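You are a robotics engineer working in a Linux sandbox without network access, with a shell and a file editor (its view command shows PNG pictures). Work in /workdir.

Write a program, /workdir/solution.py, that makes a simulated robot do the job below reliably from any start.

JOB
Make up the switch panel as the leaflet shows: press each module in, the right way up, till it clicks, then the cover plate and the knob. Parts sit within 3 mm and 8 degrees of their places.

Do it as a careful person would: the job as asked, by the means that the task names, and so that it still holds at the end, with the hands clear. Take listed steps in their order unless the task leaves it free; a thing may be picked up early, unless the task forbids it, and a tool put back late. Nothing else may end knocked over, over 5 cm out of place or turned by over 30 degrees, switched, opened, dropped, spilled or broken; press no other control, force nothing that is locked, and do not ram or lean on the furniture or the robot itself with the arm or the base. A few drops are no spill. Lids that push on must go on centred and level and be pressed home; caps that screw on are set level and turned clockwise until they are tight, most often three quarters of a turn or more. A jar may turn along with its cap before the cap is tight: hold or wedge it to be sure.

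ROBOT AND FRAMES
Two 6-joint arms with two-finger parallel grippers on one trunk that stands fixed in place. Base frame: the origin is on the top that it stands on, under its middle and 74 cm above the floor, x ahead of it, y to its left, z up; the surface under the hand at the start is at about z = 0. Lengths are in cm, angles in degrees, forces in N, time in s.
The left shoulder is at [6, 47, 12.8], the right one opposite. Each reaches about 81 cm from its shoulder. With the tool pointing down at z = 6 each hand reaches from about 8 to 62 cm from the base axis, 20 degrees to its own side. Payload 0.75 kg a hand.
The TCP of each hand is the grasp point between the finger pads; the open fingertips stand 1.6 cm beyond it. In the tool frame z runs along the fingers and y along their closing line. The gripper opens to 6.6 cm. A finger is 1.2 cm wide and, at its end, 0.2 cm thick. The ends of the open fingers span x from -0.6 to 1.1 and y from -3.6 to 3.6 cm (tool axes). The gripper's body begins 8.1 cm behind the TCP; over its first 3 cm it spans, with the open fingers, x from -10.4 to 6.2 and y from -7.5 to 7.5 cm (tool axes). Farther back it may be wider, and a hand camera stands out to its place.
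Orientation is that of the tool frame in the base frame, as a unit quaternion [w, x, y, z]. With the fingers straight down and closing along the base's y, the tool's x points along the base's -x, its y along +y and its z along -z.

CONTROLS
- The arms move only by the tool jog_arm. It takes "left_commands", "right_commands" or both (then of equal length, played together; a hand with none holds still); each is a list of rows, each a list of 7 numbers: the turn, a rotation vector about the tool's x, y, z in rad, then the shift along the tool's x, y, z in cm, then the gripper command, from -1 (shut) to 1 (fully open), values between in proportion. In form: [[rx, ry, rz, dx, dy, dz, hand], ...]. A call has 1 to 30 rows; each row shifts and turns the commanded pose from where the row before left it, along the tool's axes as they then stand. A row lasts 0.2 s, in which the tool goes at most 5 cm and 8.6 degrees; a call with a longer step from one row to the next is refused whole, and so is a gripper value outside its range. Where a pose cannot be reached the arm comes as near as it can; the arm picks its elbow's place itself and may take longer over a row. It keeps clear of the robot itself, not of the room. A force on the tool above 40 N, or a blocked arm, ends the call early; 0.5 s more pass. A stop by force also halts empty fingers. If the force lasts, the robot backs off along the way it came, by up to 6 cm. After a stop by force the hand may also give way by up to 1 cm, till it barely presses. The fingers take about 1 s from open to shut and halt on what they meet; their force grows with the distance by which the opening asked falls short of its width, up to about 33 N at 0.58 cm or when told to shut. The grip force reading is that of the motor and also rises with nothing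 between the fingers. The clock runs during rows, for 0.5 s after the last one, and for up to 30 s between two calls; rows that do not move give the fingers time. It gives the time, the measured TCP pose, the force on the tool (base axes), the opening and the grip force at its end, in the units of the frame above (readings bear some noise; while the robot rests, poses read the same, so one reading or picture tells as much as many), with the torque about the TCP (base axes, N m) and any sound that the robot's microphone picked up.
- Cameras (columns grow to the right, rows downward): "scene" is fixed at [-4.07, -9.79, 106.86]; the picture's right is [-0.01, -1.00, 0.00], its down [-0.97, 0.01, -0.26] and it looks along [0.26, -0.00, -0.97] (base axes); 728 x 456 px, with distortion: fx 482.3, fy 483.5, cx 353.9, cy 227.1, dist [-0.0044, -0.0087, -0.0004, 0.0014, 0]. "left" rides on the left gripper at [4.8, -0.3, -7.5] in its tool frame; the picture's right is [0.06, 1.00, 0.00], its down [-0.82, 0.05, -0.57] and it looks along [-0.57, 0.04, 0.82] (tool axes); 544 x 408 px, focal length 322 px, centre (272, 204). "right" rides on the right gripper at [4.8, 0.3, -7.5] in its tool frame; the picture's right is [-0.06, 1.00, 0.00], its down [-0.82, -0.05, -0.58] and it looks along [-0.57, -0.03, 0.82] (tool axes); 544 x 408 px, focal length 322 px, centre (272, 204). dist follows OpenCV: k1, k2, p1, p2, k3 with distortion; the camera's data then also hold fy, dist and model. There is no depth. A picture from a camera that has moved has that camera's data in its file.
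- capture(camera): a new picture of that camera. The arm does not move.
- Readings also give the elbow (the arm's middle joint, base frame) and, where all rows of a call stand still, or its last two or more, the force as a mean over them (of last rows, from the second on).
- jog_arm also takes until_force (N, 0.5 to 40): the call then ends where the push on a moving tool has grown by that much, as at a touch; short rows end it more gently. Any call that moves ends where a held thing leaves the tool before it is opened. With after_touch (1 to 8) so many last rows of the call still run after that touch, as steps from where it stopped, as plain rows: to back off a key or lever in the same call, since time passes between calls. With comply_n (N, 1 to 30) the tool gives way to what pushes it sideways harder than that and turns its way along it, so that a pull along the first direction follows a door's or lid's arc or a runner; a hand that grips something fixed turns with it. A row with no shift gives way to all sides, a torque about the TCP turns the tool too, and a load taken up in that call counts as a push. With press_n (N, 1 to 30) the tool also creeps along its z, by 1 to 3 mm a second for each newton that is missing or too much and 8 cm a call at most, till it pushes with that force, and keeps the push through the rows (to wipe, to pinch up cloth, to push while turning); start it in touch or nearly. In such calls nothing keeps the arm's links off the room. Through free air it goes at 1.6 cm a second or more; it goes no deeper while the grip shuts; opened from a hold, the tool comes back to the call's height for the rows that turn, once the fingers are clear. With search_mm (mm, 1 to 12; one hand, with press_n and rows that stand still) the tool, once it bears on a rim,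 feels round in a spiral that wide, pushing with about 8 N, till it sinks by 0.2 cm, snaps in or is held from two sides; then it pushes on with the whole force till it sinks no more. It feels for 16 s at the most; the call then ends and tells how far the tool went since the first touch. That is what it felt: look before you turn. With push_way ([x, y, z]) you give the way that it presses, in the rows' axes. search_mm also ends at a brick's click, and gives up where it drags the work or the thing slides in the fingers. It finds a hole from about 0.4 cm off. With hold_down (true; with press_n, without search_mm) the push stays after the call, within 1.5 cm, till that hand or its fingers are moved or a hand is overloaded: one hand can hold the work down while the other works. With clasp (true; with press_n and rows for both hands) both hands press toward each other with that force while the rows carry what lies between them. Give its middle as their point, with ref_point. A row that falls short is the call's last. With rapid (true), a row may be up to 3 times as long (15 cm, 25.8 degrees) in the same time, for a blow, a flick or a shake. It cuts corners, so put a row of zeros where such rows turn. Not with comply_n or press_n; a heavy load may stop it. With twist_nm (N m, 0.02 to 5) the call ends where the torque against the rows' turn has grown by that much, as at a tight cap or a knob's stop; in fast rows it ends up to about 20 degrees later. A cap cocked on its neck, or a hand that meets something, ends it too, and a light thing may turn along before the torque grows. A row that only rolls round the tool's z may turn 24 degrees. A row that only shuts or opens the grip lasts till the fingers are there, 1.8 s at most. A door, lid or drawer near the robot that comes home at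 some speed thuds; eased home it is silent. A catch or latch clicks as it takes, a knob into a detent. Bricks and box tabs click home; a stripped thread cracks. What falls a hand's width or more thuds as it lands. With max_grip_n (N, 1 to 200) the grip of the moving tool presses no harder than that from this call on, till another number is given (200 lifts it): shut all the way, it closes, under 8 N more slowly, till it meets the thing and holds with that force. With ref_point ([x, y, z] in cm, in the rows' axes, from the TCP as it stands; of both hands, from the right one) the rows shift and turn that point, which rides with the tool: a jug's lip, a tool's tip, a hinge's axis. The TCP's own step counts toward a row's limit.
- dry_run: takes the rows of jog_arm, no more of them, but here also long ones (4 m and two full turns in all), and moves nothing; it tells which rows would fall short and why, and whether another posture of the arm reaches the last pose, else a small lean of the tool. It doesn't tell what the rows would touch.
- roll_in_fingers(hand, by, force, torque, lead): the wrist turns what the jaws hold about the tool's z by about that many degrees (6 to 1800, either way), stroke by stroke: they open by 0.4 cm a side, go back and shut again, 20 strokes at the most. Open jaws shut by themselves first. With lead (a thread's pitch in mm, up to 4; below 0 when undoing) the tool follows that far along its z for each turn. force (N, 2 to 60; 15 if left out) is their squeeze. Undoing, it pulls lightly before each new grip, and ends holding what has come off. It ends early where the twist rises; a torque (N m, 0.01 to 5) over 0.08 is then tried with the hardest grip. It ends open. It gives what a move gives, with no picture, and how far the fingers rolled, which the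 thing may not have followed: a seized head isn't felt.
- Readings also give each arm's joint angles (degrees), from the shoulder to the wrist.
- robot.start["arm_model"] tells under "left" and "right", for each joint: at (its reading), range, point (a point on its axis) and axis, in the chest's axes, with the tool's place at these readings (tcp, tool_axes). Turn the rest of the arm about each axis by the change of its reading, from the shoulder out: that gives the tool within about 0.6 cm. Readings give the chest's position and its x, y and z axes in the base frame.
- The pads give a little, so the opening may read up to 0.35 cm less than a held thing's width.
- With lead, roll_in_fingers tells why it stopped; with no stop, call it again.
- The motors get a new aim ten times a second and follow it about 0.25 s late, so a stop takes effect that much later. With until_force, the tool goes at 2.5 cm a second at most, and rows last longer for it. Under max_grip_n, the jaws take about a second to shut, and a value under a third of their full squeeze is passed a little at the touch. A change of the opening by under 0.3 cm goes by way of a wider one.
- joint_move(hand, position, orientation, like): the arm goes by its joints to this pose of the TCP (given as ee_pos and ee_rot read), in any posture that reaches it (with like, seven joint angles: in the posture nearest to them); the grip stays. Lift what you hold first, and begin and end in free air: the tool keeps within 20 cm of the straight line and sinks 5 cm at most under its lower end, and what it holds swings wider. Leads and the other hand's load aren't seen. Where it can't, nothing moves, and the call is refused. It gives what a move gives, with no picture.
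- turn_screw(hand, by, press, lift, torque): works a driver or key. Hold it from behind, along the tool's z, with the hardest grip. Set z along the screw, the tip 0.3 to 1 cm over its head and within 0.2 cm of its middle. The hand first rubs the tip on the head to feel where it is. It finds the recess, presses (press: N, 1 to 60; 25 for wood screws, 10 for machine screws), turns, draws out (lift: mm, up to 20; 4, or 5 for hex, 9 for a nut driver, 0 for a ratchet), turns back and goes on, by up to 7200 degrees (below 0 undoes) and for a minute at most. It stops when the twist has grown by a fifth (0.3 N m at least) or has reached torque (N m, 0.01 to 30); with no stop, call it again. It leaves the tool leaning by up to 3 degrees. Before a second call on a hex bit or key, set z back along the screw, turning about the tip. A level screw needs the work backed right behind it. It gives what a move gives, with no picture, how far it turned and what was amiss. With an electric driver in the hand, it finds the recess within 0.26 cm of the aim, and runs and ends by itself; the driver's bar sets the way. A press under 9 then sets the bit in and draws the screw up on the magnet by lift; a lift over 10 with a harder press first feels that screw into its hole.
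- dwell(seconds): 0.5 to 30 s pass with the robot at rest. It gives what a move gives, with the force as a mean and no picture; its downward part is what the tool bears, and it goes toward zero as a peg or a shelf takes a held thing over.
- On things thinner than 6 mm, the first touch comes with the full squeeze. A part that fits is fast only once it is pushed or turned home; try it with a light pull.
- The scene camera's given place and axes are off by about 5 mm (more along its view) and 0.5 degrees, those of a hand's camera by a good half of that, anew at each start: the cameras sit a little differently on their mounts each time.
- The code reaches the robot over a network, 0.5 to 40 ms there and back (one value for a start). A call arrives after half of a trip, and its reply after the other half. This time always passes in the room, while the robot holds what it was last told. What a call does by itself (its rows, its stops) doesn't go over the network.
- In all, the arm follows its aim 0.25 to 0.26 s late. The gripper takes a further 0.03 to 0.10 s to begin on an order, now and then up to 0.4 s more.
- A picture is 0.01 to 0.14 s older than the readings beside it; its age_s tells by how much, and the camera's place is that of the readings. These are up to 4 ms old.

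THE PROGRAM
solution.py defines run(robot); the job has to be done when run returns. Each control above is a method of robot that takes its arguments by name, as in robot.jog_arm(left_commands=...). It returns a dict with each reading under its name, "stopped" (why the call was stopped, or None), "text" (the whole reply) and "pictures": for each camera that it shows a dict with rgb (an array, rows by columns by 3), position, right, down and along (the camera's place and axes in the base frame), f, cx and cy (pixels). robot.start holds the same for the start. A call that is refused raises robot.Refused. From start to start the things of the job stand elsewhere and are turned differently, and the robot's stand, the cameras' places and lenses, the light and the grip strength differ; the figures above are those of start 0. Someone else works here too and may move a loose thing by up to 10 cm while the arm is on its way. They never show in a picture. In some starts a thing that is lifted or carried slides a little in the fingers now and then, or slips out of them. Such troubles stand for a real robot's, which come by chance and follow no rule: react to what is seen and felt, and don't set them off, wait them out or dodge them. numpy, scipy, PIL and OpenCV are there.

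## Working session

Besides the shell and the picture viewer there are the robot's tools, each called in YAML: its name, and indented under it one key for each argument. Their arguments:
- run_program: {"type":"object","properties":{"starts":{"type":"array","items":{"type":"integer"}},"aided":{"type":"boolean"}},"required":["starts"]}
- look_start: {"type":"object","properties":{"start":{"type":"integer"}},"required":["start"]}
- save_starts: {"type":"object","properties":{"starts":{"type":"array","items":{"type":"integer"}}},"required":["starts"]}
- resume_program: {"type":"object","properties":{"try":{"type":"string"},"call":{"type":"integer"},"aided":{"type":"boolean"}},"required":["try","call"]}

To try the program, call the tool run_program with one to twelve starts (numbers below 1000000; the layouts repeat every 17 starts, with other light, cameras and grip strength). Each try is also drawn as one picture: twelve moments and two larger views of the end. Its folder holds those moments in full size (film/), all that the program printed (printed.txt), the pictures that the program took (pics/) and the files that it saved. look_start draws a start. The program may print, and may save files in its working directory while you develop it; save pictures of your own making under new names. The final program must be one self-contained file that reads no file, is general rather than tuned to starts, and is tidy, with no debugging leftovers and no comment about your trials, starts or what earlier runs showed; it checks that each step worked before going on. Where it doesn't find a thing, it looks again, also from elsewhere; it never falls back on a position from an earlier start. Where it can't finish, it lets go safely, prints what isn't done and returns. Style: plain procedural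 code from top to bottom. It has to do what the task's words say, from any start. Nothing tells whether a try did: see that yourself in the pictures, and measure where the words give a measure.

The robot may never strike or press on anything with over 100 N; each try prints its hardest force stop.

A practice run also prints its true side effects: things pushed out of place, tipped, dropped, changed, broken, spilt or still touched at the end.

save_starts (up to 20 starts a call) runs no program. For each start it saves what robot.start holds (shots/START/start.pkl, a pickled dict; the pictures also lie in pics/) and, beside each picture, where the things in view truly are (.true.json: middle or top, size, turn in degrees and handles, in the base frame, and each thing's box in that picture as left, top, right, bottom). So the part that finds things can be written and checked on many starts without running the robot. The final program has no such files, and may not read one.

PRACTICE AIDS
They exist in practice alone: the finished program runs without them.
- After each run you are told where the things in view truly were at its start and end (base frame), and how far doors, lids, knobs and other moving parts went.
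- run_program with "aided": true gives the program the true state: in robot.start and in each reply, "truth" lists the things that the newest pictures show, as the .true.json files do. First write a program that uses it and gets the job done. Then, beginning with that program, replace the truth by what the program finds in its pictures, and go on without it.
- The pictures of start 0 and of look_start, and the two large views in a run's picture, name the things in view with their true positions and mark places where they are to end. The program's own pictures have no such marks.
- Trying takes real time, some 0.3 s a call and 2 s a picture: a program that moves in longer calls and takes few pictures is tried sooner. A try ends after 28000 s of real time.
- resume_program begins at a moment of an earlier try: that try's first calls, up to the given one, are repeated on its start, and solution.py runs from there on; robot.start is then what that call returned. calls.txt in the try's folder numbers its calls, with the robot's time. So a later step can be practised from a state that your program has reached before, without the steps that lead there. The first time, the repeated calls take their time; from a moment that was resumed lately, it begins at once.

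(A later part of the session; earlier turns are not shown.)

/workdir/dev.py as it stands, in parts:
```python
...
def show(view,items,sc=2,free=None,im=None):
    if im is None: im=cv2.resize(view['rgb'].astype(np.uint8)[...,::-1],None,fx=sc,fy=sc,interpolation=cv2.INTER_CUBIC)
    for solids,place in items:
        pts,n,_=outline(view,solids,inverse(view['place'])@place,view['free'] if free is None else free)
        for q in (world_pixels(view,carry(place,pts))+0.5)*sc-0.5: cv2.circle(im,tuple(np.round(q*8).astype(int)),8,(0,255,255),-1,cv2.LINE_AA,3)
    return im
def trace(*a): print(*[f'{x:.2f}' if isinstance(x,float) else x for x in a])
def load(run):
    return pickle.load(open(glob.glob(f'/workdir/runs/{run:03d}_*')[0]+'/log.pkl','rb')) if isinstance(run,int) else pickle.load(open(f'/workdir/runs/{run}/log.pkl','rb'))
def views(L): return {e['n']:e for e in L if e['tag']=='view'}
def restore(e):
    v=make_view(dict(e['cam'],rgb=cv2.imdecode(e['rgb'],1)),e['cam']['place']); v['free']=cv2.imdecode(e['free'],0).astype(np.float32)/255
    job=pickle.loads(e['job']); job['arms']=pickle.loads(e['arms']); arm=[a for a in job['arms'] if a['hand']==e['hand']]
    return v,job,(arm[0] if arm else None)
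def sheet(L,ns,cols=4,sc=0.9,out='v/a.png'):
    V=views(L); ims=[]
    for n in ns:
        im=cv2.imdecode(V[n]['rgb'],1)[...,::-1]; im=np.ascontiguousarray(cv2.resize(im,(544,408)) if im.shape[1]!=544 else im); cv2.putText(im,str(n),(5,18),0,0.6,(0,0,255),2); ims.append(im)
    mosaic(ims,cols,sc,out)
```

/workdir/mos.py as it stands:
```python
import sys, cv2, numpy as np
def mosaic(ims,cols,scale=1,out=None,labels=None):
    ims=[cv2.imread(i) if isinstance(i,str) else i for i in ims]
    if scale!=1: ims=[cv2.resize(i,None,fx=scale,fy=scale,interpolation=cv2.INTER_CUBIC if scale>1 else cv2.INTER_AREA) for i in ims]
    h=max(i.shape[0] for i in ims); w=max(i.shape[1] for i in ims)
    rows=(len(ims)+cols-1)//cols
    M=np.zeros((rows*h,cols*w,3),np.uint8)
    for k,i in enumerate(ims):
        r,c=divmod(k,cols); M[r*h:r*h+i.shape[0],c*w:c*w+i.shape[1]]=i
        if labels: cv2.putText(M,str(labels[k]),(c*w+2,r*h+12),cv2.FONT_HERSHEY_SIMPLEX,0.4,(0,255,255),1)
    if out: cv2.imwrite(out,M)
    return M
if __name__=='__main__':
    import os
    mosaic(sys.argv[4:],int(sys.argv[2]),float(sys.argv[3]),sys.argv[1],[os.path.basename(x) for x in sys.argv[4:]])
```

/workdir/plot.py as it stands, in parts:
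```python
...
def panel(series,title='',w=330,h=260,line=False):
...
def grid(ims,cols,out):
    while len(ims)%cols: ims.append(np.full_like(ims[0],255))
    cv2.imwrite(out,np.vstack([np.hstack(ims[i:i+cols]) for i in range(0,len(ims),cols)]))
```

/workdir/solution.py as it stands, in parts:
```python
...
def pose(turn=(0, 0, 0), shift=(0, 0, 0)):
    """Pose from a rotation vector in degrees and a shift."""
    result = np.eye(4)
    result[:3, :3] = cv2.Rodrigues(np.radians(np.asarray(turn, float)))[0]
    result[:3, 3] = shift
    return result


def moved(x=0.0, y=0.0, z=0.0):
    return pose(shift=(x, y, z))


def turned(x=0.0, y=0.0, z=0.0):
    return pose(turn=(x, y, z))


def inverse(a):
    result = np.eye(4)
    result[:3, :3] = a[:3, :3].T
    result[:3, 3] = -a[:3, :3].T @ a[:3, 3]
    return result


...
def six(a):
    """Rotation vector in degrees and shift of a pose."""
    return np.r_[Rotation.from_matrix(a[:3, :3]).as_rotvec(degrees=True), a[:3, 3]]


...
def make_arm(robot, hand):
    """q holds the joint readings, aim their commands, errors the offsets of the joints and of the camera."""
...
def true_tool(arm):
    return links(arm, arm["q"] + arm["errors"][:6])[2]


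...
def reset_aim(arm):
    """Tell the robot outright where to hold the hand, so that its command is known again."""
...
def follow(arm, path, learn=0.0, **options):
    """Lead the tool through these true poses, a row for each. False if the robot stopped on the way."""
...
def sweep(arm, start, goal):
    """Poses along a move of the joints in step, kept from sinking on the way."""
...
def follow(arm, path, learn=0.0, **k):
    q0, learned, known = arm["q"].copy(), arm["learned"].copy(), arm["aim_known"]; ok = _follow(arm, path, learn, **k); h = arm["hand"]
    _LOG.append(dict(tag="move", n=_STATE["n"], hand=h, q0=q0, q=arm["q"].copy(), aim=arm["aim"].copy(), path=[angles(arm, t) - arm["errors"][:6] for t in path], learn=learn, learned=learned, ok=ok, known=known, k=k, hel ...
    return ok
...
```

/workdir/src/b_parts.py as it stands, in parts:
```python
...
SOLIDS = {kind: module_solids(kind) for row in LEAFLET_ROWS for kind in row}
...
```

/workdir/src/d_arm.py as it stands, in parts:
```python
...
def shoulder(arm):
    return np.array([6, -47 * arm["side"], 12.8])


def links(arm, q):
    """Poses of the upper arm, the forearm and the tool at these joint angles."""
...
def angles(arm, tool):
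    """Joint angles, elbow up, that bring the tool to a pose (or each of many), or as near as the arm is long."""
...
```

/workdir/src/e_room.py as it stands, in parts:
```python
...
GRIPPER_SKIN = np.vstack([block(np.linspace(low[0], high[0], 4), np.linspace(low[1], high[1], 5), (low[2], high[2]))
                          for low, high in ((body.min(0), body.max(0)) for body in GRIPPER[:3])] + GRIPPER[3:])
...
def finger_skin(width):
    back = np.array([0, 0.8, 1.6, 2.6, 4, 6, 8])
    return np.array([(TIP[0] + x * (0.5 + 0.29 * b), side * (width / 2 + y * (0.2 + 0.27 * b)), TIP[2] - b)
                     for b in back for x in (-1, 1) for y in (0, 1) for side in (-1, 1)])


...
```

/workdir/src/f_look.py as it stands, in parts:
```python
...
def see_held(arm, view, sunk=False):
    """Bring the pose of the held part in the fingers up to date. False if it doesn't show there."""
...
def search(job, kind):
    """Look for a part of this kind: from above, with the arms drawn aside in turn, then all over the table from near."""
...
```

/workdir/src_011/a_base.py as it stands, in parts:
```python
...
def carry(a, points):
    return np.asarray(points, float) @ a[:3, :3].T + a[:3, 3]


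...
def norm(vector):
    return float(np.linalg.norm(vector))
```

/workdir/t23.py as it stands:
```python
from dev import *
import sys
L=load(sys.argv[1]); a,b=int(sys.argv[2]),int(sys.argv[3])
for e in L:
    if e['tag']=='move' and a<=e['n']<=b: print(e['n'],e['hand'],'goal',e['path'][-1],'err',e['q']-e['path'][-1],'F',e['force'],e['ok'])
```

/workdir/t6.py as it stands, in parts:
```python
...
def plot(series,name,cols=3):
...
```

```bash
cd /workdir && python3 t23.py 014_start8 243 263; python3 t23.py 014_start9 300 342;  awk '$1>=325' runs/014_start9/trace.txt | grep -v " panel \| held 0\| press \|stops so far" | cut -c1-170 | head -12; cat > t24.py <<'EOF'
from dev import *
import re
for run in sorted(glob.glob('runs/014*')):
    L=load(run[5:]); M={e['n']:e for e in L if e['tag']=='move'}; last=-9
    for line in open(run+'/trace.txt'):
        if 'out of reach' in line:
            n=int(line.split()[0])
            if n>last+1:
                m=max(k for k in M if k<=n); e=M[m]; arm={'side':1 if e['hand']=='right' else -1}; t=links(arm,e['q'])[2]
                print(run[5:],n,m,e['hand'],e['q'],'r %.1f z %.1f'%(norm((t[:3,3]-shoulder(arm))[:2]),t[2,3]),re.search(r'row \d+: (.*?)\)',line).group(1))
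            last=n
EOF
python3 t24.py
```

```text
243 left goal [77.55 22.01 78.62 -5.14 97.48 -8.69] err [-0.08 -0.2  -0.03 -0.11 -0.08 -0.17] F [-0.8, 5.0, -1.9] True
244 left goal [  0.4  -20.14 102.24  -2.11 100.07  -3.79] err [-0.01 -0.54  0.06 -0.03  0.08  0.29] F [3.9, -0.4, 1.9] True
246 right goal [80.37 41.95 43.88  0.62 86.81 -9.43] err [ -7.8    8.3  -31.34   1.54  25.06   7.71] F [-1.0, -2.0, -0.4] True
247 right goal [80.38 46.44 49.72  0.69 76.49 -9.98] err [ -7.81   3.8  -37.18   1.47  35.37   8.26] F [-1.0, -2.0, -0.4] False
248 left goal [ 0.39  1.12 99.53 -2.11 81.53 -3.51] err [-0.11 -0.02 -0.26 -0.26 -0.12  0.4 ] F [-4.8, 0.1, -0.6] True
249 left goal [ 68.72 -11.55 124.07   9.94  47.77 -23.97] err [-4.17 -0.91  0.26 -0.35  0.21  1.69] F [10.8, 14.1, 1.0] True
251 left goal [ 71.27   1.29 125.6   12.92  33.19 -26.06] err [ -7.89 -10.54   0.01  -2.13   7.46   4.39] F [1.4, -3.0, -1.6] False
254 left goal [ 71.26  -6.64 117.01   4.27  56.67 162.33] err [ 0.12  0.05 -0.31 -0.35  0.35  0.14] F [-1.4, 3.8, -1.3] True
256 left goal [ 72.5    2.72 120.54   5.04  43.84 162.02] err [ 0.34 -0.06  0.12 -0.69 -0.07  0.46] F [1.0, 0.1, 2.5] True
258 left goal [ 72.57   6.93 123.09   6.06  37.38 160.53] err [-0.04  0.06 -0.09  0.25  0.2  -0.46] F [-1.5, -0.1, 1.6] True
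260 left goal [ 71.46  -6.54 116.82   4.06  57.14 162.51] err [-0.06 -0.48 -0.02  0.21  0.31 -0.24] F [-0.7, -0.5, -3.2] True
261 left goal [ 61.18   4.61 103.58  13.16  66.46 119.24] err [ 7.85 -9.   10.02 -6.92 -6.66 33.  ] F [-2.2, 3.7, -0.6] True
263 left goal [ 63.21  11.74 107.91  15.65  55.23 117.22] err [ 11.95 -16.7    7.35 -15.     2.28  57.61] F [2.5, -4.3, 0.1] True
263 left goal [ 63.21  14.68 110.05  16.98  50.4  115.13] err [ 11.95 -19.64   5.21 -16.33   7.11  59.7 ] F [2.5, -4.3, 0.1] False
263 left goal [ 60.59   4.91 103.28  13.93  66.88 118.43] err [ 14.57  -9.87  11.98 -13.28  -9.37  56.4 ] F [2.5, -4.3, 0.1] False
263 left goal [ 60.59   4.91 103.28  13.93  66.88 118.43] err [ 14.57  -9.87  11.98 -13.28  -9.37  56.4 ] F [2.5, -4.3, 0.1] False
263 left goal [ 60.59   4.91 103.28  13.93  66.88 118.43] err [ 14.57  -9.87  11.98 -13.28  -9.37  56.4 ] F [2.5, -4.3, 0.1] False
263 left goal [ 60.59   4.91 103.28  13.93  66.88 118.43] err [ 14.57  -9.87  11.98 -13.28  -9.37  56.4 ] F [2.5, -4.3, 0.1] False
300 left goal [ 83.    18.44 106.46  -8.83  68.24 -21.87] err [-0.03  0.01  0.08 -0.03 -0.18  0.04] F [-0.4, -1.2, 2.4] True
302 left goal [ 84.35  12.92  92.27  -8.05  87.75 -23.18] err [-0.1  -0.08  0.12  0.14  0.02 -0.33] F [-0.6, 0.4, -3.2] True
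304 left goal [ 62.17  36.36  54.78   6.96  73.75 152.9 ] err [ 0.04 -0.11 -0.02 -0.11 -0.04 -0.35] F [-4.6, 8.9, -0.9] True
306 left goal [ 62.37  38.58  58.51   7.53  66.64 152.14] err [ 0.02 -0.24  0.28 -0.14  0.02 -0.15] F [0.9, -1.6, 2.6] True
326 left goal [ 64.02  47.    34.44   2.22  89.2  156.01] err [ 0.    0.56 -1.31  0.02  0.85  0.23] F [-5.6, 10.0, -3.6] True
327 left goal [ 84.8    8.02  97.61  -0.59  72.37 116.36] err [ 0.12 -0.41  0.3  -0.25 -0.31  0.02] F [0.6, -4.7, 0.2] True
329 left goal [ 80.81  11.42 108.28   8.47  55.68 107.53] err [ 0.05  0.01 -0.12 -0.06  0.17 -0.07] F [-0.4, -0.7, 1.2] True
330 left goal [ 80.81  14.37 110.44   9.09  50.65 106.47] err [ 0.08  0.15  0.36 -0.03 -0.34 -0.05] F [-0.1, -0.8, 2.1] True
331 left goal [ 80.89  15.46 110.8    9.07  50.3  106.41] err [ 0.   -0.65 -0.05  0.03 -0.12  0.08] F [0.2, 3.5, 7.1] True
333 left goal [ 79.39   5.37 101.56   7.49  69.02 108.27] err [ 0.09 -0.13 -0.13 -0.14  0.28  0.01] F [0.5, 0.1, -3.2] True
334 left goal [  1.03 -20.14 102.32  -0.92  96.7   62.73] err [ 0.21 -0.57  0.06 -0.25  0.2  -0.05] F [1.9, -0.7, 1.1] True
336 right goal [ 89.65  38.54  50.96 -10.45  88.13  60.39] err [ -0.75  13.3  -34.08  -1.12  21.57  -5.13] F [0.3, -6.8, -2.0] True
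338 right goal [ 88.45  42.54  57.76 -10.92  77.15  60.7 ] err [  0.47  10.61 -43.87  -0.82  34.34  -5.56] F [-0.4, -4.3, -0.2] True
341 left goal [ 46.03 -20.14 102.32  -0.92  96.7   62.73] err [-0.21  0.03 -0.37  0.27  0.01  0.26] F [-1.0, 1.3, -0.7] True
 325  593.4 miss [-6.9   0.03 -0.02 -0.09 -0.26 -0.35]
 325  593.4 plan red 11.65 left held 4.50 [ -1.01  -1.06 179.95  -0.04   0.19   3.29] [10.  8.  0.]
 332  606.3 plan red 6.65 right [10.  8.] 4.50 [ 12.56  -0.   179.56  -0.25   0.     2.86] [31.41 -5.73  4.46]
 338  622.6 extra {'right hand out of reach, approached as far as the arm can': 'row 1 (row 1: the arm is stretched; short by 4.2 cm and 2.0 degrees)'}
 339  622.6 near 0.84 [-0.04  0.07 -0.02 -0.04 -0.24 -0.05] [   0.4     0.02 -150.14   10.38    8.18   -0.19]
 339  622.6 OUT OF RANGE [  88.78 -217.55  589.56    5.61 -189.1   100.35]
 340  622.6 cover 0.55 1.00 [  0.01   0.01 -87.79  37.79 -33.08   1.6 ]
 342  627.2 cover 0.56 1.00 [  0.01   0.01 -87.8   37.79 -33.08   1.6 ]
 344  633.4 cover 0.55 1.00 [  0.01   0.01 -87.8   37.79 -33.08   1.6 ]
 353  655.4 extra {'left hand out of reach, approached as far as the arm can': 'row 26 (row 26: the arm would meet the other arm; short by 1.5 cm and 5.0 degrees)'}
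 354  656.2 extra {'left hand out of reach, approached as far as the arm can': 'row 1 (row 1: the arm would meet the other arm; short by 1.7 cm and 6.0 degrees)'}
 355  656.2 plan red 7.54 left [10.21  8.25] 4.50 [  0.   -16.     0.     0.21   0.     2.89] [31.41 -5.73  4.46]
014_start10 200 200 right [ 81.38 -20.38 151.56   4.27  64.3   10.4 ] r 12.5 z 4.0 the arm would meet the robot's body; short by 0.4 cm and 0.0 degrees
014_start7 173 173 right [ -17.92  -26.7   149.63    2.23   57.61 -113.91] r 16.9 z 6.0 the arm would meet the robot's body; short by 0.6 cm and 0.0 degrees
014_start7 263 263 right [-17.84 -26.7  149.12   2.04  59.18  67.11] r 16.7 z 6.2 the arm would meet the robot's body; short by 0.7 cm and 0.0 degrees
014_start7 341 332 right [ -12.55  -27.27  147.13    3.96   64.74 -108.6 ] r 16.1 z 7.4 the arm would meet the robot's body; short by 0.3 cm and 1.0 degrees
014_start7 370 370 right [-12.91 -26.49 146.38   4.15  68.27  70.97] r 15.2 z 7.6 the arm would meet the robot's body; short by 0.4 cm and 0.0 degrees
014_start7 422 422 right [-31.83 -18.81 145.26  23.39  78.37  50.75] r 14.9 z 8.4 the arm would meet the robot's body; short by 0.5 cm and 1.0 degrees
014_start8 207 207 right [134.47 -41.04 146.88  -0.42  74.56 134.47] r 13.6 z 11.2 the arm would meet the robot's body; short by 1.6 cm and 0.0 degrees
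014_start8 209 207 right [134.47 -41.04 146.88  -0.42  74.56 134.47] r 13.6 z 11.2 the arm would meet the robot's body; short by 0.7 cm and 2.0 degrees
014_start8 245 244 left [  0.39 -20.68 102.3   -2.14 100.16  -3.51] r 24.1 z 27.4 the arm is stretched; short by 1.1 cm and 2.0 degrees
014_start8 261 261 left [ 69.03  -4.38 113.6    6.25  59.8  152.24] r 35.9 z 13.8 the arm would meet the other arm; short by 0.5 cm and 3.0 degrees
014_start8 263 263 left [ 75.16  -4.96 115.26   0.65  57.51 174.83] r 35.7 z 13.2 joint 6 at its end (1 is at the shoulder
014_start9 249 249 right [ 74.39 -38.5  148.06  -3.87  72.23 -98.75] r 13.7 z 10.0 the arm would meet the robot's body; short by 1.2 cm and 0.0 degrees
014_start9 251 249 right [ 74.39 -38.5  148.06  -3.87  72.23 -98.75] r 13.7 z 10.0 the arm would meet the robot's body; short by 0.6 cm and 2.0 degrees
014_start9 261 259 right [ 74.08 -38.69 147.91  -3.86  72.57 -98.29] r 13.7 z 10.1 the arm would meet the robot's body; short by 0.5 cm and 1.0 degrees
014_start9 338 338 right [ 88.92  53.15  13.89 -11.74 111.49  55.14] r 55.7 z 18.1 the arm is stretched; short by 4.2 cm and 2.0 degrees
014_start9 353 352 left [  1.44 -20.09 102.39  -0.97  96.84   4.99] r 25.4 z 27.1 the arm would meet the other arm; short by 1.5 cm and 5.0 degrees
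014_start9 381 381 left [106.74 -46.56 120.99  -3.31 102.97 175.31] r 12.2 z 25.9 joint 6 at its end (1 is at the shoulder
```

```bash
cd /workdir && awk '$1>=194 && $1<=250' runs/014_start10/trace.txt | grep -v " panel \| press \|stops so far" | awk '/out of reach/{c++; if(c>2)next}1' | cut -c1-170 | head -20; python3 -c "
from dev import *
L=load('014_start10'); V=views(L); ns=[n for n in V if 195<=n<=215]+[n for n in V if 323<=n<=362]; print(ns)
sheet(L,ns[:3]+ns[3:][:8]+[362],4,0.72)
"
```

```text
 194  330.9 lies 0.93 [ 0.22  0.54  0.36 -0.06  0.06  0.  ]
 194  330.9 STEP blank
 194  330.9 plan blank 7.53 right [  5.83 -35.08] 4.50 [ 0.   16.    0.    0.49  0.    3.31] [30.23 -7.89  4.29]
 199  339.3 near 0.81 [ 0.04 -0.03  0.5  -0.01  0.03  0.01] [ -0.01  -0.07  70.9    6.29 -35.13  -0.19]
 200  340.7 extra {'right hand out of reach, approached as far as the arm can': "row 4 (row 4: the arm would meet the robot's body; short by 0.4 cm and 0.0 degrees)"}
 201  341.5 extra {'right hand out of reach, approached as far as the arm can': "row 1 (row 1: the arm would meet the robot's body; short by 0.6 cm and 1.0 degrees)"}
 209  348.3 width 4.38 4.50 [-0.41 -0.    0.1   0.02 -0.09  0.8 ]
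 209  348.3 plan blank 5.89 right held 4.50 [ 0.   16.    0.    0.39  0.    4.12] [30.23 -7.89  4.29]
 212  354.6 held 0.90 [-0.07 -0.14  0.4   0.01 -0.    0.03]
 212  354.6 miss [-1.52  0.57 -0.28  0.16  0.72  3.9 ]
 222  372.3 held 0.87 [-0.16 -0.07 -0.   -0.   -0.    0.02]
 222  372.3 miss [ 0.54  0.21 -0.27  0.05  0.13  0.61]
 232  389.1 held 0.85 [ 0.03  0.04  0.03 -0.01 -0.01  0.02]
 232  389.1 miss [-0.37  0.11 -0.1  -0.03  0.08  0.  ]
 234  392.0 held 0.98 [ 0.22 -0.17  0.02  0.05  0.05 -0.11]
 234  392.0 lowered [ 0.17 -0.01  1.96] [0.8  1.67 0.01] [-1.3, -2.0, 0.4]
 237  395.4 held 0.91 [ 0.07  0.17  0.07 -0.03 -0.02  0.07]
 237  395.4 miss [-1.52  0.34  0.1   0.16  0.76  3.26]
 243  405.1 held 0.95 [ 0.1  -0.03  0.05 -0.01 -0.    0.02]
 243  405.1 miss [-0.13  0.05  0.    0.05 -0.01  0.15]
[197, 199, 212, 325, 328, 330, 332, 334, 337, 339, 341, 343, 345, 352, 356, 358, 362]
```

View /workdir/v/a.png

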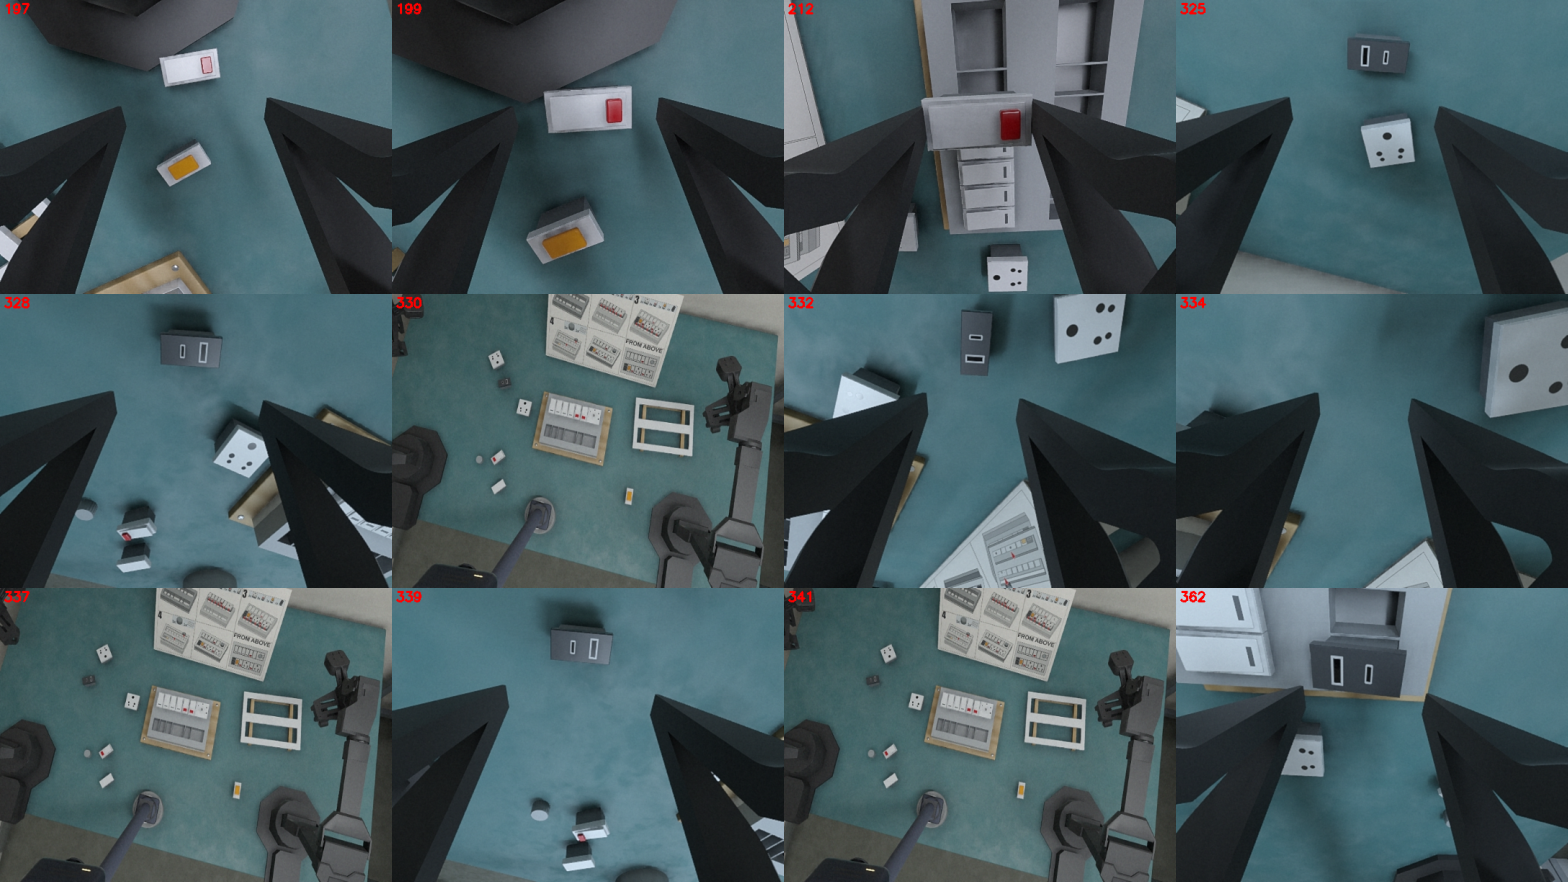

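```bash
cd /workdir && cat src/[a-y]_*.py > solution.py && cat >> solution.py <<'EOF'

import pickle
def trace(*a): pass
def run(robot):
    rng=np.random.default_rng(1); out=[]
    arm=make_arm(robot,"right"); reset_aim(arm)
    for swing in (-25,30,70,125):
        base=pose((0,0,swing),shoulder(arm)*(1,1,0)); goal=base@pose((0,180,0),(30,0,22))
        follow(arm,sweep(arm,true_tool(arm),goal)); reset_aim(arm); here=links(arm,arm["aim"])[2]
        for k in range(170):
            roll=rng.uniform(-150,150); tilt=rng.choice([0,8,16,24,32,45]); b=np.radians(rng.uniform(0,360)); z=rng.choice([3,3,6.5,13.5])
            rot=turned(tilt*np.cos(b),tilt*np.sin(b),0)@turned(y=180)@turned(z=roll)
            path=[base@moved(32,0,z)@rot]+[base@moved(r,0,z)@rot for r in np.arange(27,5,-0.8)]
            rows=[];last=here
            for p in path:
                s=six(inverse(last)@p); rows.append([*np.radians(s[:3]).tolist(),*s[3:].tolist(),1.0]); last=p
            try: r=robot.dry_run(right_commands=rows); out.append((swing,path,r["text"]))
            except robot.Refused as e: out.append((swing,path,"REF "+str(e)))
    pickle.dump(out,open("dry.pkl","wb")); print(out[0][2][:700])
EOF
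```

```text
(no output)
```

run_program:
  starts: [11]
  aided: true

```text
start 11: the program ran to its end; ended at 38 s after 689 calls; force stops 0; side effects: none; picture: runs/015_start11/film.png
truly, at the start (base frame, cm): plain rocker module middle [12.9, 21.2, 1.7], turned -103.0 degrees; plain rocker module middle [23.1, -13.7, 1.7], turned 125.0 degrees; plain rocker module middle [35.2, 40.4, 1.7], turned -174.0 degrees; plain rocker module middle [47.1, 31.2, 1.7], turned 112.0 degrees; red-lit rocker module middle [7.9, -4.7, 1.8], turned 11.0 degrees; blank module middle [24.9, 33.0, 1.5], turned -60.0 degrees; fan regulator module middle [41.7, 23.8, 2.1], turned -78.0 degrees; black charger module middle [20.7, 22.8, 1.5], turned -73.0 degrees; amber lamp module middle [9.5, -26.2, 1.7], turned -94.0 degrees; red-lit rocker module middle [11.7, 27.4, 1.8], turned 66.0 degrees; socket module middle [33.7, 20.3, 1.5], turned -168.0 degrees; red-lit rocker module middle [23.7, -34.6, 1.8], turned 37.0 degrees; socket module middle [45.8, 40.6, 1.5], turned -79.0 degrees; grey regulator knob middle [23.1, 39.4, 0.8], turned 154.0 degrees; white cover plate middle [36.6, -18.8, 2.0], turned -93.0 degrees; beech plate rest middle [36.6, -18.8, 0.8], turned -93.0 degrees
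truly, at the end (base frame, cm): plain rocker module middle [12.9, 21.2, 1.7], turned -103.0 degrees; plain rocker module middle [23.1, -13.7, 1.7], turned 125.0 degrees; plain rocker module middle [35.2, 40.4, 1.7], turned -174.0 degrees; plain rocker module middle [47.1, 31.2, 1.7], turned 112.0 degrees; red-lit rocker module middle [7.9, -4.7, 1.8], turned 11.0 degrees; blank module middle [24.9, 33.0, 1.5], turned -60.0 degrees; fan regulator module middle [41.7, 23.8, 2.1], turned -78.0 degrees; black charger module middle [20.7, 22.8, 1.5], turned -73.0 degrees; amber lamp module middle [9.5, -26.2, 1.7], turned -94.0 degrees; red-lit rocker module middle [11.7, 27.4, 1.8], turned 66.0 degrees; socket module middle [33.7, 20.3, 1.5], turned -168.0 degrees; red-lit rocker module middle [23.7, -34.6, 1.8], turned 37.0 degrees; socket module middle [45.8, 40.6, 1.5], turned -79.0 degrees; grey regulator knob middle [23.1, 39.4, 0.8], turned 154.0 degrees; white cover plate middle [36.6, -18.8, 2.0], turned -93.0 degrees
right hand would fall short: row 28, 29 (row 28: the arm would meet the robot's body; short by 0.4 cm and 0.0 degrees; no clear posture reaches the last pose from here)
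```

```bash
cd /workdir; ls runs/015_start11; cat > t25.py <<'EOF'
from dev import *
import re, collections
D=pickle.load(open('runs/015_start11/dry.pkl','rb')); arm={'side':1}
why=collections.Counter(); rec=[]
for swing,path,text in D:
    m=re.search(r'\(row (\d+): (.*?);',text)
    if not m: why['none']+=1; rec.append((swing,path,None,'none')); continue
    why[m.group(2)]+=1; rec.append((swing,path,int(m.group(1))-1,m.group(2)))
print(why)
rows=[]
for swing,path,k,w in rec:
    if 'body' in w and k>0:
        t=path[k]; q=angles(arm,t); tilt=np.degrees(np.arccos(-t[2,2])); loc=inverse(pose((0,0,swing),shoulder(arm)*(1,1,0)))@t
        rows.append([swing,loc[0,3],t[2,3],tilt,loc[0,2],loc[1,2],*q])
R=np.array(rows); np.save('dryR.npy',R); print(len(R))
for z in (3,6.5,13.5):
    s=R[(R[:,2]==z)&(R[:,3]<1)]; s=s[np.argsort(s[:,11])]; print('z',z); print(s[:,[0,1,7,8,10,11]][::2].round(0).T)
print('elbow at boundary pct',np.percentile(R[:,8],[0,1,5,25,50,75,100]))
for w in why:
    if 'joint' in w: print(w,np.array([angles(arm,p[k]) for s,p,k,ww in rec if ww==w and k>0])[:4])
EOF
python3 t25.py
```

```text
calls.txt
dry.pkl
film
film.png
pics
printed.txt
solution.py
Counter({"the arm would meet the robot's body": 650, 'joint 6 at its end (1 is at the shoulder)': 15, "the arm can't take that pose from this posture": 8, 'none': 3, 'joint 4 at its end (1 is at the shoulder)': 2, 'joint 1 at its end (1 is at the shoulder)': 2})
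650
z 3
[[  70.   30.   30.  -25.  -25.  -25.   30.   30.   70.  -25.  -25.   70.  -25.   30.   70.  -25.   70.   30.   30.   70.   70.   30.   30.  -25.]
 [  16.   17.   17.   17.   17.   17.   17.   17.   17.   17.   17.   16.   15.   15.   13.   16.   17.   17.   17.   16.   16.   17.   17.   15.]
 [ -24.  -22.  -21.  -21.  -21.  -21.  -22.  -21.  -22.  -21.  -21.  -24.  -26.  -26.  -33.  -24.  -22.  -21.  -21.  -24.  -24.  -21.  -22.  -26.]
 [ 155.  154.  152.  152.  152.  152.  154.  152.  154.  152.  152.  155.  156.  156.  160.  155.  154.  152.  152.  155.  155.  152.  154.  156.]
 [  49.   49.   48.   48.   48.   48.   49.   48.   49.   48.   48.   49.   50.   50.   52.   49.   49.   48.   48.   49.   49.   48.   49.   50.]
 [-144. -139. -129. -117. -103. -101.  -87.  -84.  -79.  -70.  -57.  -49.  -30.  -20.   -4.   30.   47.   62.   68.   76.   88.  131.  137.  149.]]
z 6.5
[[  30.   30.   70.   30.   30.  -25.   70.  -25.]
 [  13.   16.   13.   13.   13.   16.   15.   15.]
 [ -37.  -31.  -37.  -37.  -39.  -31.  -33.  -33.]
 [ 154.  151.  154.  154.  156.  151.  152.  152.]
 [  62.   60.   62.   62.   64.   60.   60.   60.]
 [-148.  -54.  -27.  -17.   13.   45.  111.  138.]]
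z 13.5
[[  70.   70.  -25.  -25.   70.   30.   30.   30.  -25.   30.   30.]
 [   6.    8.    8.    8.    8.    7.    5.    8.    8.    8.    7.]
 [ -62.  -58.  -58.  -58.  -58.  -60.  -65.  -58.  -58.  -58.  -60.]
 [ 150.  149.  149.  149.  149.  149.  150.  149.  149.  149.  149.]
 [  93.   89.   89.   89.   89.   91.   95.   89.   89.   89.   91.]
 [-144. -106.  -90.  -64.  -54.  -34.    4.   86.   94.  108.  128.]]
elbow at boundary pct [131.65 134.   140.53 147.62 151.46 155.45 174.72]
joint 6 at its end (1 is at the shoulder) [[  -2.22   -3.64  144.17  -47.92   44.77  177.72]
 [  65.08  -64.22  161.13  -39.05   56.12 -179.85]
 [  83.87  -42.78  154.81  -45.73   78.93  177.47]
 [  67.4   -32.35  143.64  -19.57   94.32  178.25]]
joint 4 at its end (1 is at the shoulder) []
joint 1 at its end (1 is at the shoulder) [[ 178.41  -32.43  149.6   -39.42   87.43  -35.08]
 [-178.41  -64.06  155.7   -31.87   84.87   80.37]]
```

```bash
cd /workdir && cat > t26.py <<'EOF'
from dev import *
import plot
R=np.load('dryR.npy'); arm={'side':1}; Q=R[:,6:]
def seg(P,a,b):
    t=np.clip(((P-a)@(b-a))/((b-a)@(b-a)),0,1); return np.linalg.norm(P-a-t[:,None]*(b-a),axis=1)
F=[]
for q in Q:
    up,fo,tool=links(arm,q); sh=shoulder(arm); row=[]
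    for zz in (-20,-16,-12,-8,-4,0):
        P=carry(tool,[(0,0,zz)]); row+= [seg(P,sh,carry(up,(0,0,26)))[0],seg(P,sh*(1,1,0),sh)[0]]
    F.append(row)
F=np.array(F); print(F.mean(0)); print(F.std(0)); print(F.max(0))
plot.grid([plot.panel([(Q[:,4],Q[:,2])],'q2 vs q4',line=False),plot.panel([(Q[:,1],Q[:,2])],'q2 vs q1',line=False),plot.panel([(F[:,4],F[:,11])],'tcp-col vs g12-upper',line=False),plot.panel([(Q[:,5],F[:,4])],'g12-upper vs roll',line=False),plot.panel([(Q[:,5],F[:,6])],'g8-upper vs roll',line=False),plot.panel([(Q[:,5],F[:,2])],'g16-upper vs roll',line=False)],3,'v/a.png')
EOF
python3 t26.py
```

```text
[20.13 20.5  18.09 18.18 16.44 16.46 15.47 15.37 15.31 14.68 16.05 14.32]
[3.09 3.34 2.58 2.68 2.24 2.24 2.64 2.56 3.78 3.42 5.04 4.23]
[28.42 30.15 25.82 26.76 23.31 23.56 23.57 23.21 25.97 25.01 28.72 27.  ]
```

View /workdir/v/a.png

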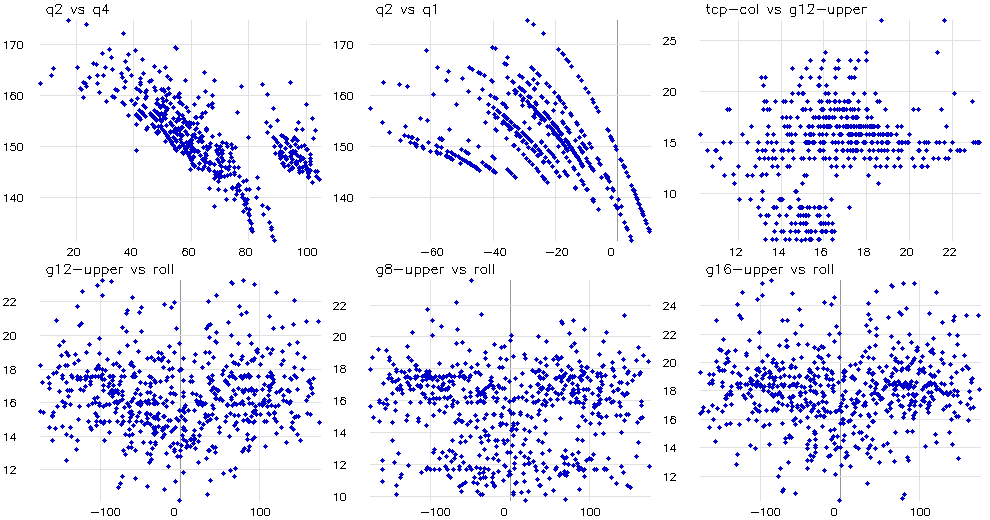

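```bash
cd /workdir && cat > t26.py <<'EOF'
from dev import *
import plot
R=np.load('dryR.npy'); arm={'side':1}; Q=R[:,6:]
def cyl(P,r,z1):
    d=np.hypot(P[:,0]-6,P[:,1]+47)-r; h=P[:,2]-z1
    return np.where((d>0)&(h>0),np.hypot(d,h),np.maximum(d,h))
def seg(P,a,b):
    t=np.clip(((P-a)@(b-a))/((b-a)@(b-a)),0,1); return np.linalg.norm(P-a-t[:,None]*(b-a),axis=1)
F=[]
for q in Q:
    up,fo,tool=links(arm,q); fs=carry(tool,finger_skin(6.6)); gs=carry(tool,GRIPPER_SKIN)
    F.append([cyl(fs,10.2,1.6).min(),cyl(fs,6.5,9).min(),cyl(gs,6.5,9).min(),cyl(gs,4.5,17).min(),seg(gs,shoulder(arm),carry(up,(0,0,26))).min()-4,seg(fs,shoulder(arm)*(1,1,0),shoulder(arm)).min()])
F=np.array(F); P=[]
for z in (3,6.5,13.5):
    s=R[:,2]==z
    P+=[plot.panel([(F[s,0],F[s,1])],f'z{z} fing-col vs fing-plate',line=False),plot.panel([(F[s,0],F[s,3])],f'z{z} body-col vs fing-plate',line=False),plot.panel([(Q[s,5],F[s,5])],f'z{z} fing-axis vs roll',line=False),plot.panel([(Q[s,5],R[s,1])],f'z{z} r vs roll',line=False)]
plot.grid(P,4,'v/a.png')
EOF
python3 t26.py
```

```text
(no output)
```

View /workdir/v/a.png

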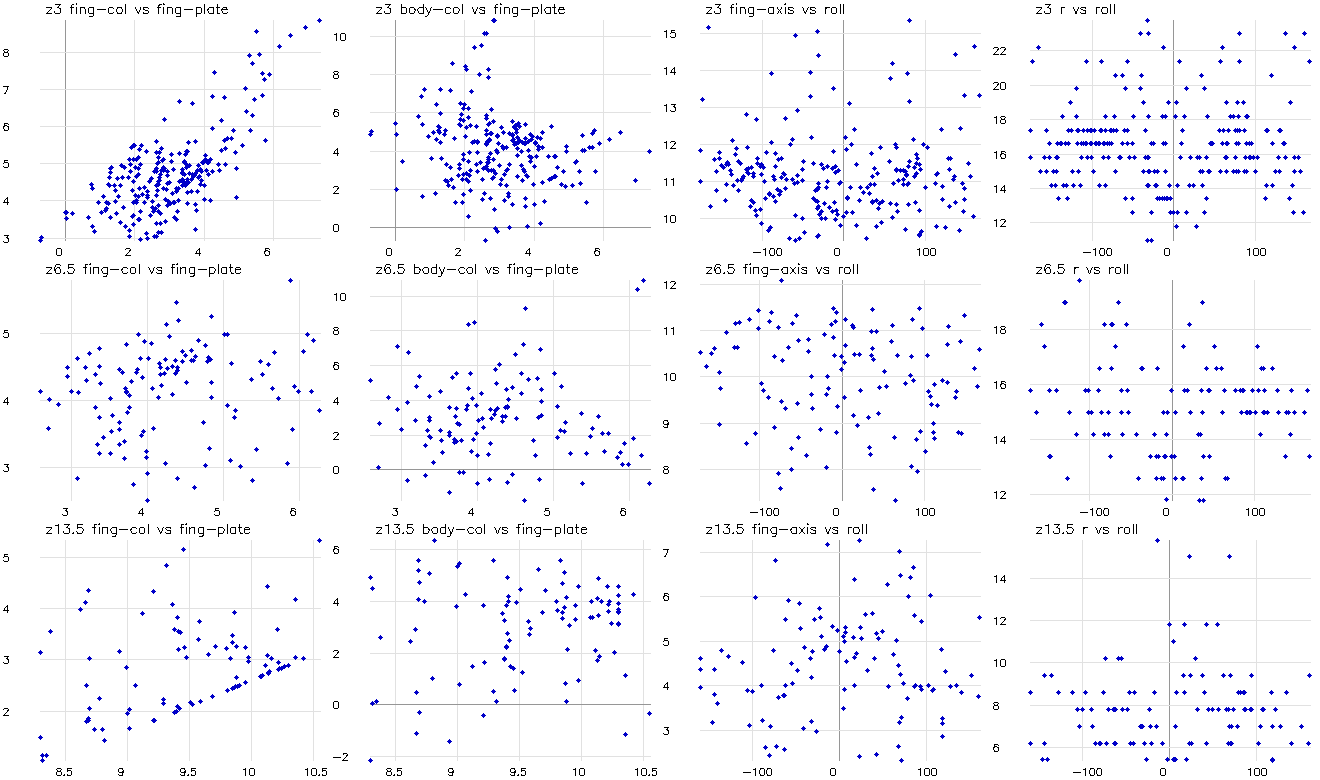

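```bash
cd /workdir && cat > t27.py <<'EOF'
from dev import *
import plot,re
from scipy.optimize import differential_evolution
D=pickle.load(open('runs/015_start11/dry.pkl','rb')); arm={'side':1}; T=[];SW=[]
for swing,path,text in D:
    m=re.search(r"\(row (\d+): the arm would meet the robot's body; short by ([\d.]+)",text)
    if m and int(m.group(1))>2 and path[0][2,3]<10:
        k=int(m.group(1))-1; d=(path[k-1]-path[k])[:3,3]/0.8; T.append(moved(*d*min(float(m.group(2)),1.2))@path[k]); SW.append(swing)
T=np.array(T); SW=np.array(SW); print(len(T))
def f(p,T=T):
    r0,slope,ztop,ty,tx,bz,by,bx0,bx1,gy,gz=p
    pts=np.array([(x,s*y,z) for s in(-1,1) for x,y,z in ((0.28-tx,3.3+ty,1.6),(0.28+tx,3.3+ty,1.6),(bx0,by,bz),(bx1,by,bz))]+[(0,gy,gz),(0,-gy,gz)])
    P=np.einsum('nij,kj->nki',T[:,:3,:3],pts)+T[:,None,:3,3]
    P=np.concatenate([P,(P[:,:4]+P[:,[2,3,6,7]])/2],1) if 0 else P
    r=np.hypot(P[...,0]-6,P[...,1]+47)
    return np.maximum((r-(r0-slope*P[...,2]))/np.hypot(1,slope),P[...,2]-ztop).min(1)
res=differential_evolution(lambda p:np.mean(np.log1p((f(p)/0.3)**2)),[(10,20),(0,1.5),(6,25),(0,0.3),(0.5,0.6),(-9,-2),(3,9),(-5,0),(0,5),(0,9),(-20,-8)],seed=0,maxiter=250,popsize=14,tol=1e-4)
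print(res.x,res.fun); e=f(res.x); print(np.percentile(e,[1,5,25,50,75,95,99]))
for s in (-25,30,70,125): print(s,np.percentile(e[SW==s],[5,25,50,75,95]))
Q=angles(arm,T); tilt=np.degrees(np.arccos(-T[:,2,2])); rad=T[:,:3,3]-shoulder(arm); rad[:,2]=0; rad/=np.linalg.norm(rad,axis=1)[:,None]; out=np.degrees(np.arcsin((T[:,:3,2]*rad).sum(1)))
plot.grid([plot.panel([(Q[:,5],e)],'e vs roll',line=False),plot.panel([(out,e)],'e vs outward',line=False),plot.panel([(Q[:,2],e)],'e vs elbow',line=False)],3,'v/a.png')
EOF
time python3 t27.py
```

```text
502
[ 12.     0.    11.36   0.19   0.5   -5.55   5.67  -2.19   2.35   7.86 -10.47] 1.1835705883628842
[-1.69 -1.14 -0.37  0.01  0.3   1.65  3.65]
-25 [-0.67 -0.12  0.16  0.38  0.91]
30 [-0.56 -0.1   0.1   0.25  0.91]
70 [-1.52 -0.97 -0.45 -0.07  0.83]
125 [-0.62 -0.3   0.    0.6   3.09]
real	0m21.016s
user	0m21.416s
sys	0m0.040s
```

View /workdir/v/a.png

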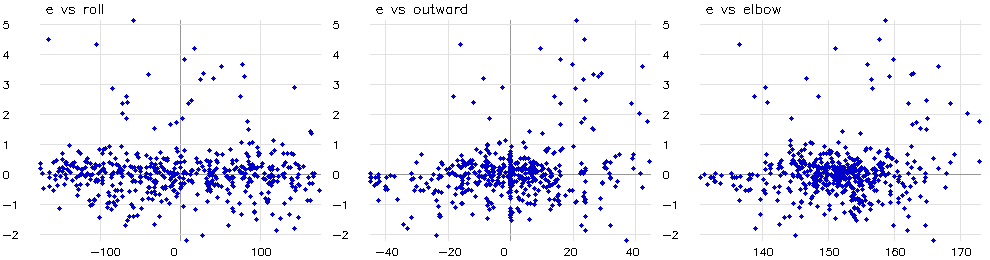

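```bash
cd /workdir && awk '$1>=301 && $1<=327' runs/014_start9/trace.txt | grep "held\|miss" | cut -c1-130; python3 -c "
from dev import *
L=load('014_start9'); V=views(L); ims=[]
for n in [n for n in V if 303<=n<=329]:
    v,job,arm=restore(V[n])
    if arm and arm['held']:
        see_held(arm,v); im=show(v,[(SOLIDS[arm['held']['kind']],true_tool(arm)@arm['held']['in_hand'])],2)[60:620,200:900].copy(); cv2.putText(im,str(n),(5,22),0,0.8,(0,0,255),2); ims.append(im)
        print(n,[(t['centre'],t['tilt']) for t in V[n]['truth'] if t['centre'][2]>6.3 and 'module' in t['name']],file=sys.stderr)
mosaic(ims[:6],3,0.7,'v/a.png')
" > /dev/null
```

```text
 301  548.7 plan red 7.78 left held 4.50 [-25.05   0.   178.25  -0.35   0.     2.65] [31.41 -5.73  4.46]
 305  560.4 held 0.79 [-0.08 -0.04  0.23 -0.06  0.1   0.03]
 305  560.4 miss [ 1.1   0.03 -0.48 -0.21  1.01  3.99]
 309  566.2 held 0.90 [-0.49  2.57 -0.19 -0.02  0.02  0.07]
 309  566.2 miss [-2.65  0.29  0.09  0.05 -0.07 -0.13]
 318  581.8 held 0.64 [-0.16  5.42 -0.11 -0.07  0.04  0.2 ]
 318  581.8 miss [-5.29  0.14 -0.05 -0.03 -0.13 -0.23]
 325  593.4 held 0.75 [ 0.05  7.4  -0.14 -0.08  0.04  0.21]
 325  593.4 miss [-6.9   0.03 -0.02 -0.09 -0.26 -0.35]
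 325  593.4 plan red 11.65 left held 4.50 [ -1.01  -1.06 179.95  -0.04   0.19   3.29] [10.  8.  0.]305 [([31.1, -5.3, 12.7], 1)]
309 [([31.4, -6.2, 8.6], 2)]
318 [([31.3, -6.2, 8.7], 2)]
325 [([31.3, -6.2, 8.8], 8)]
328 [([9.9, 7.8, 12.6], 16)]
```

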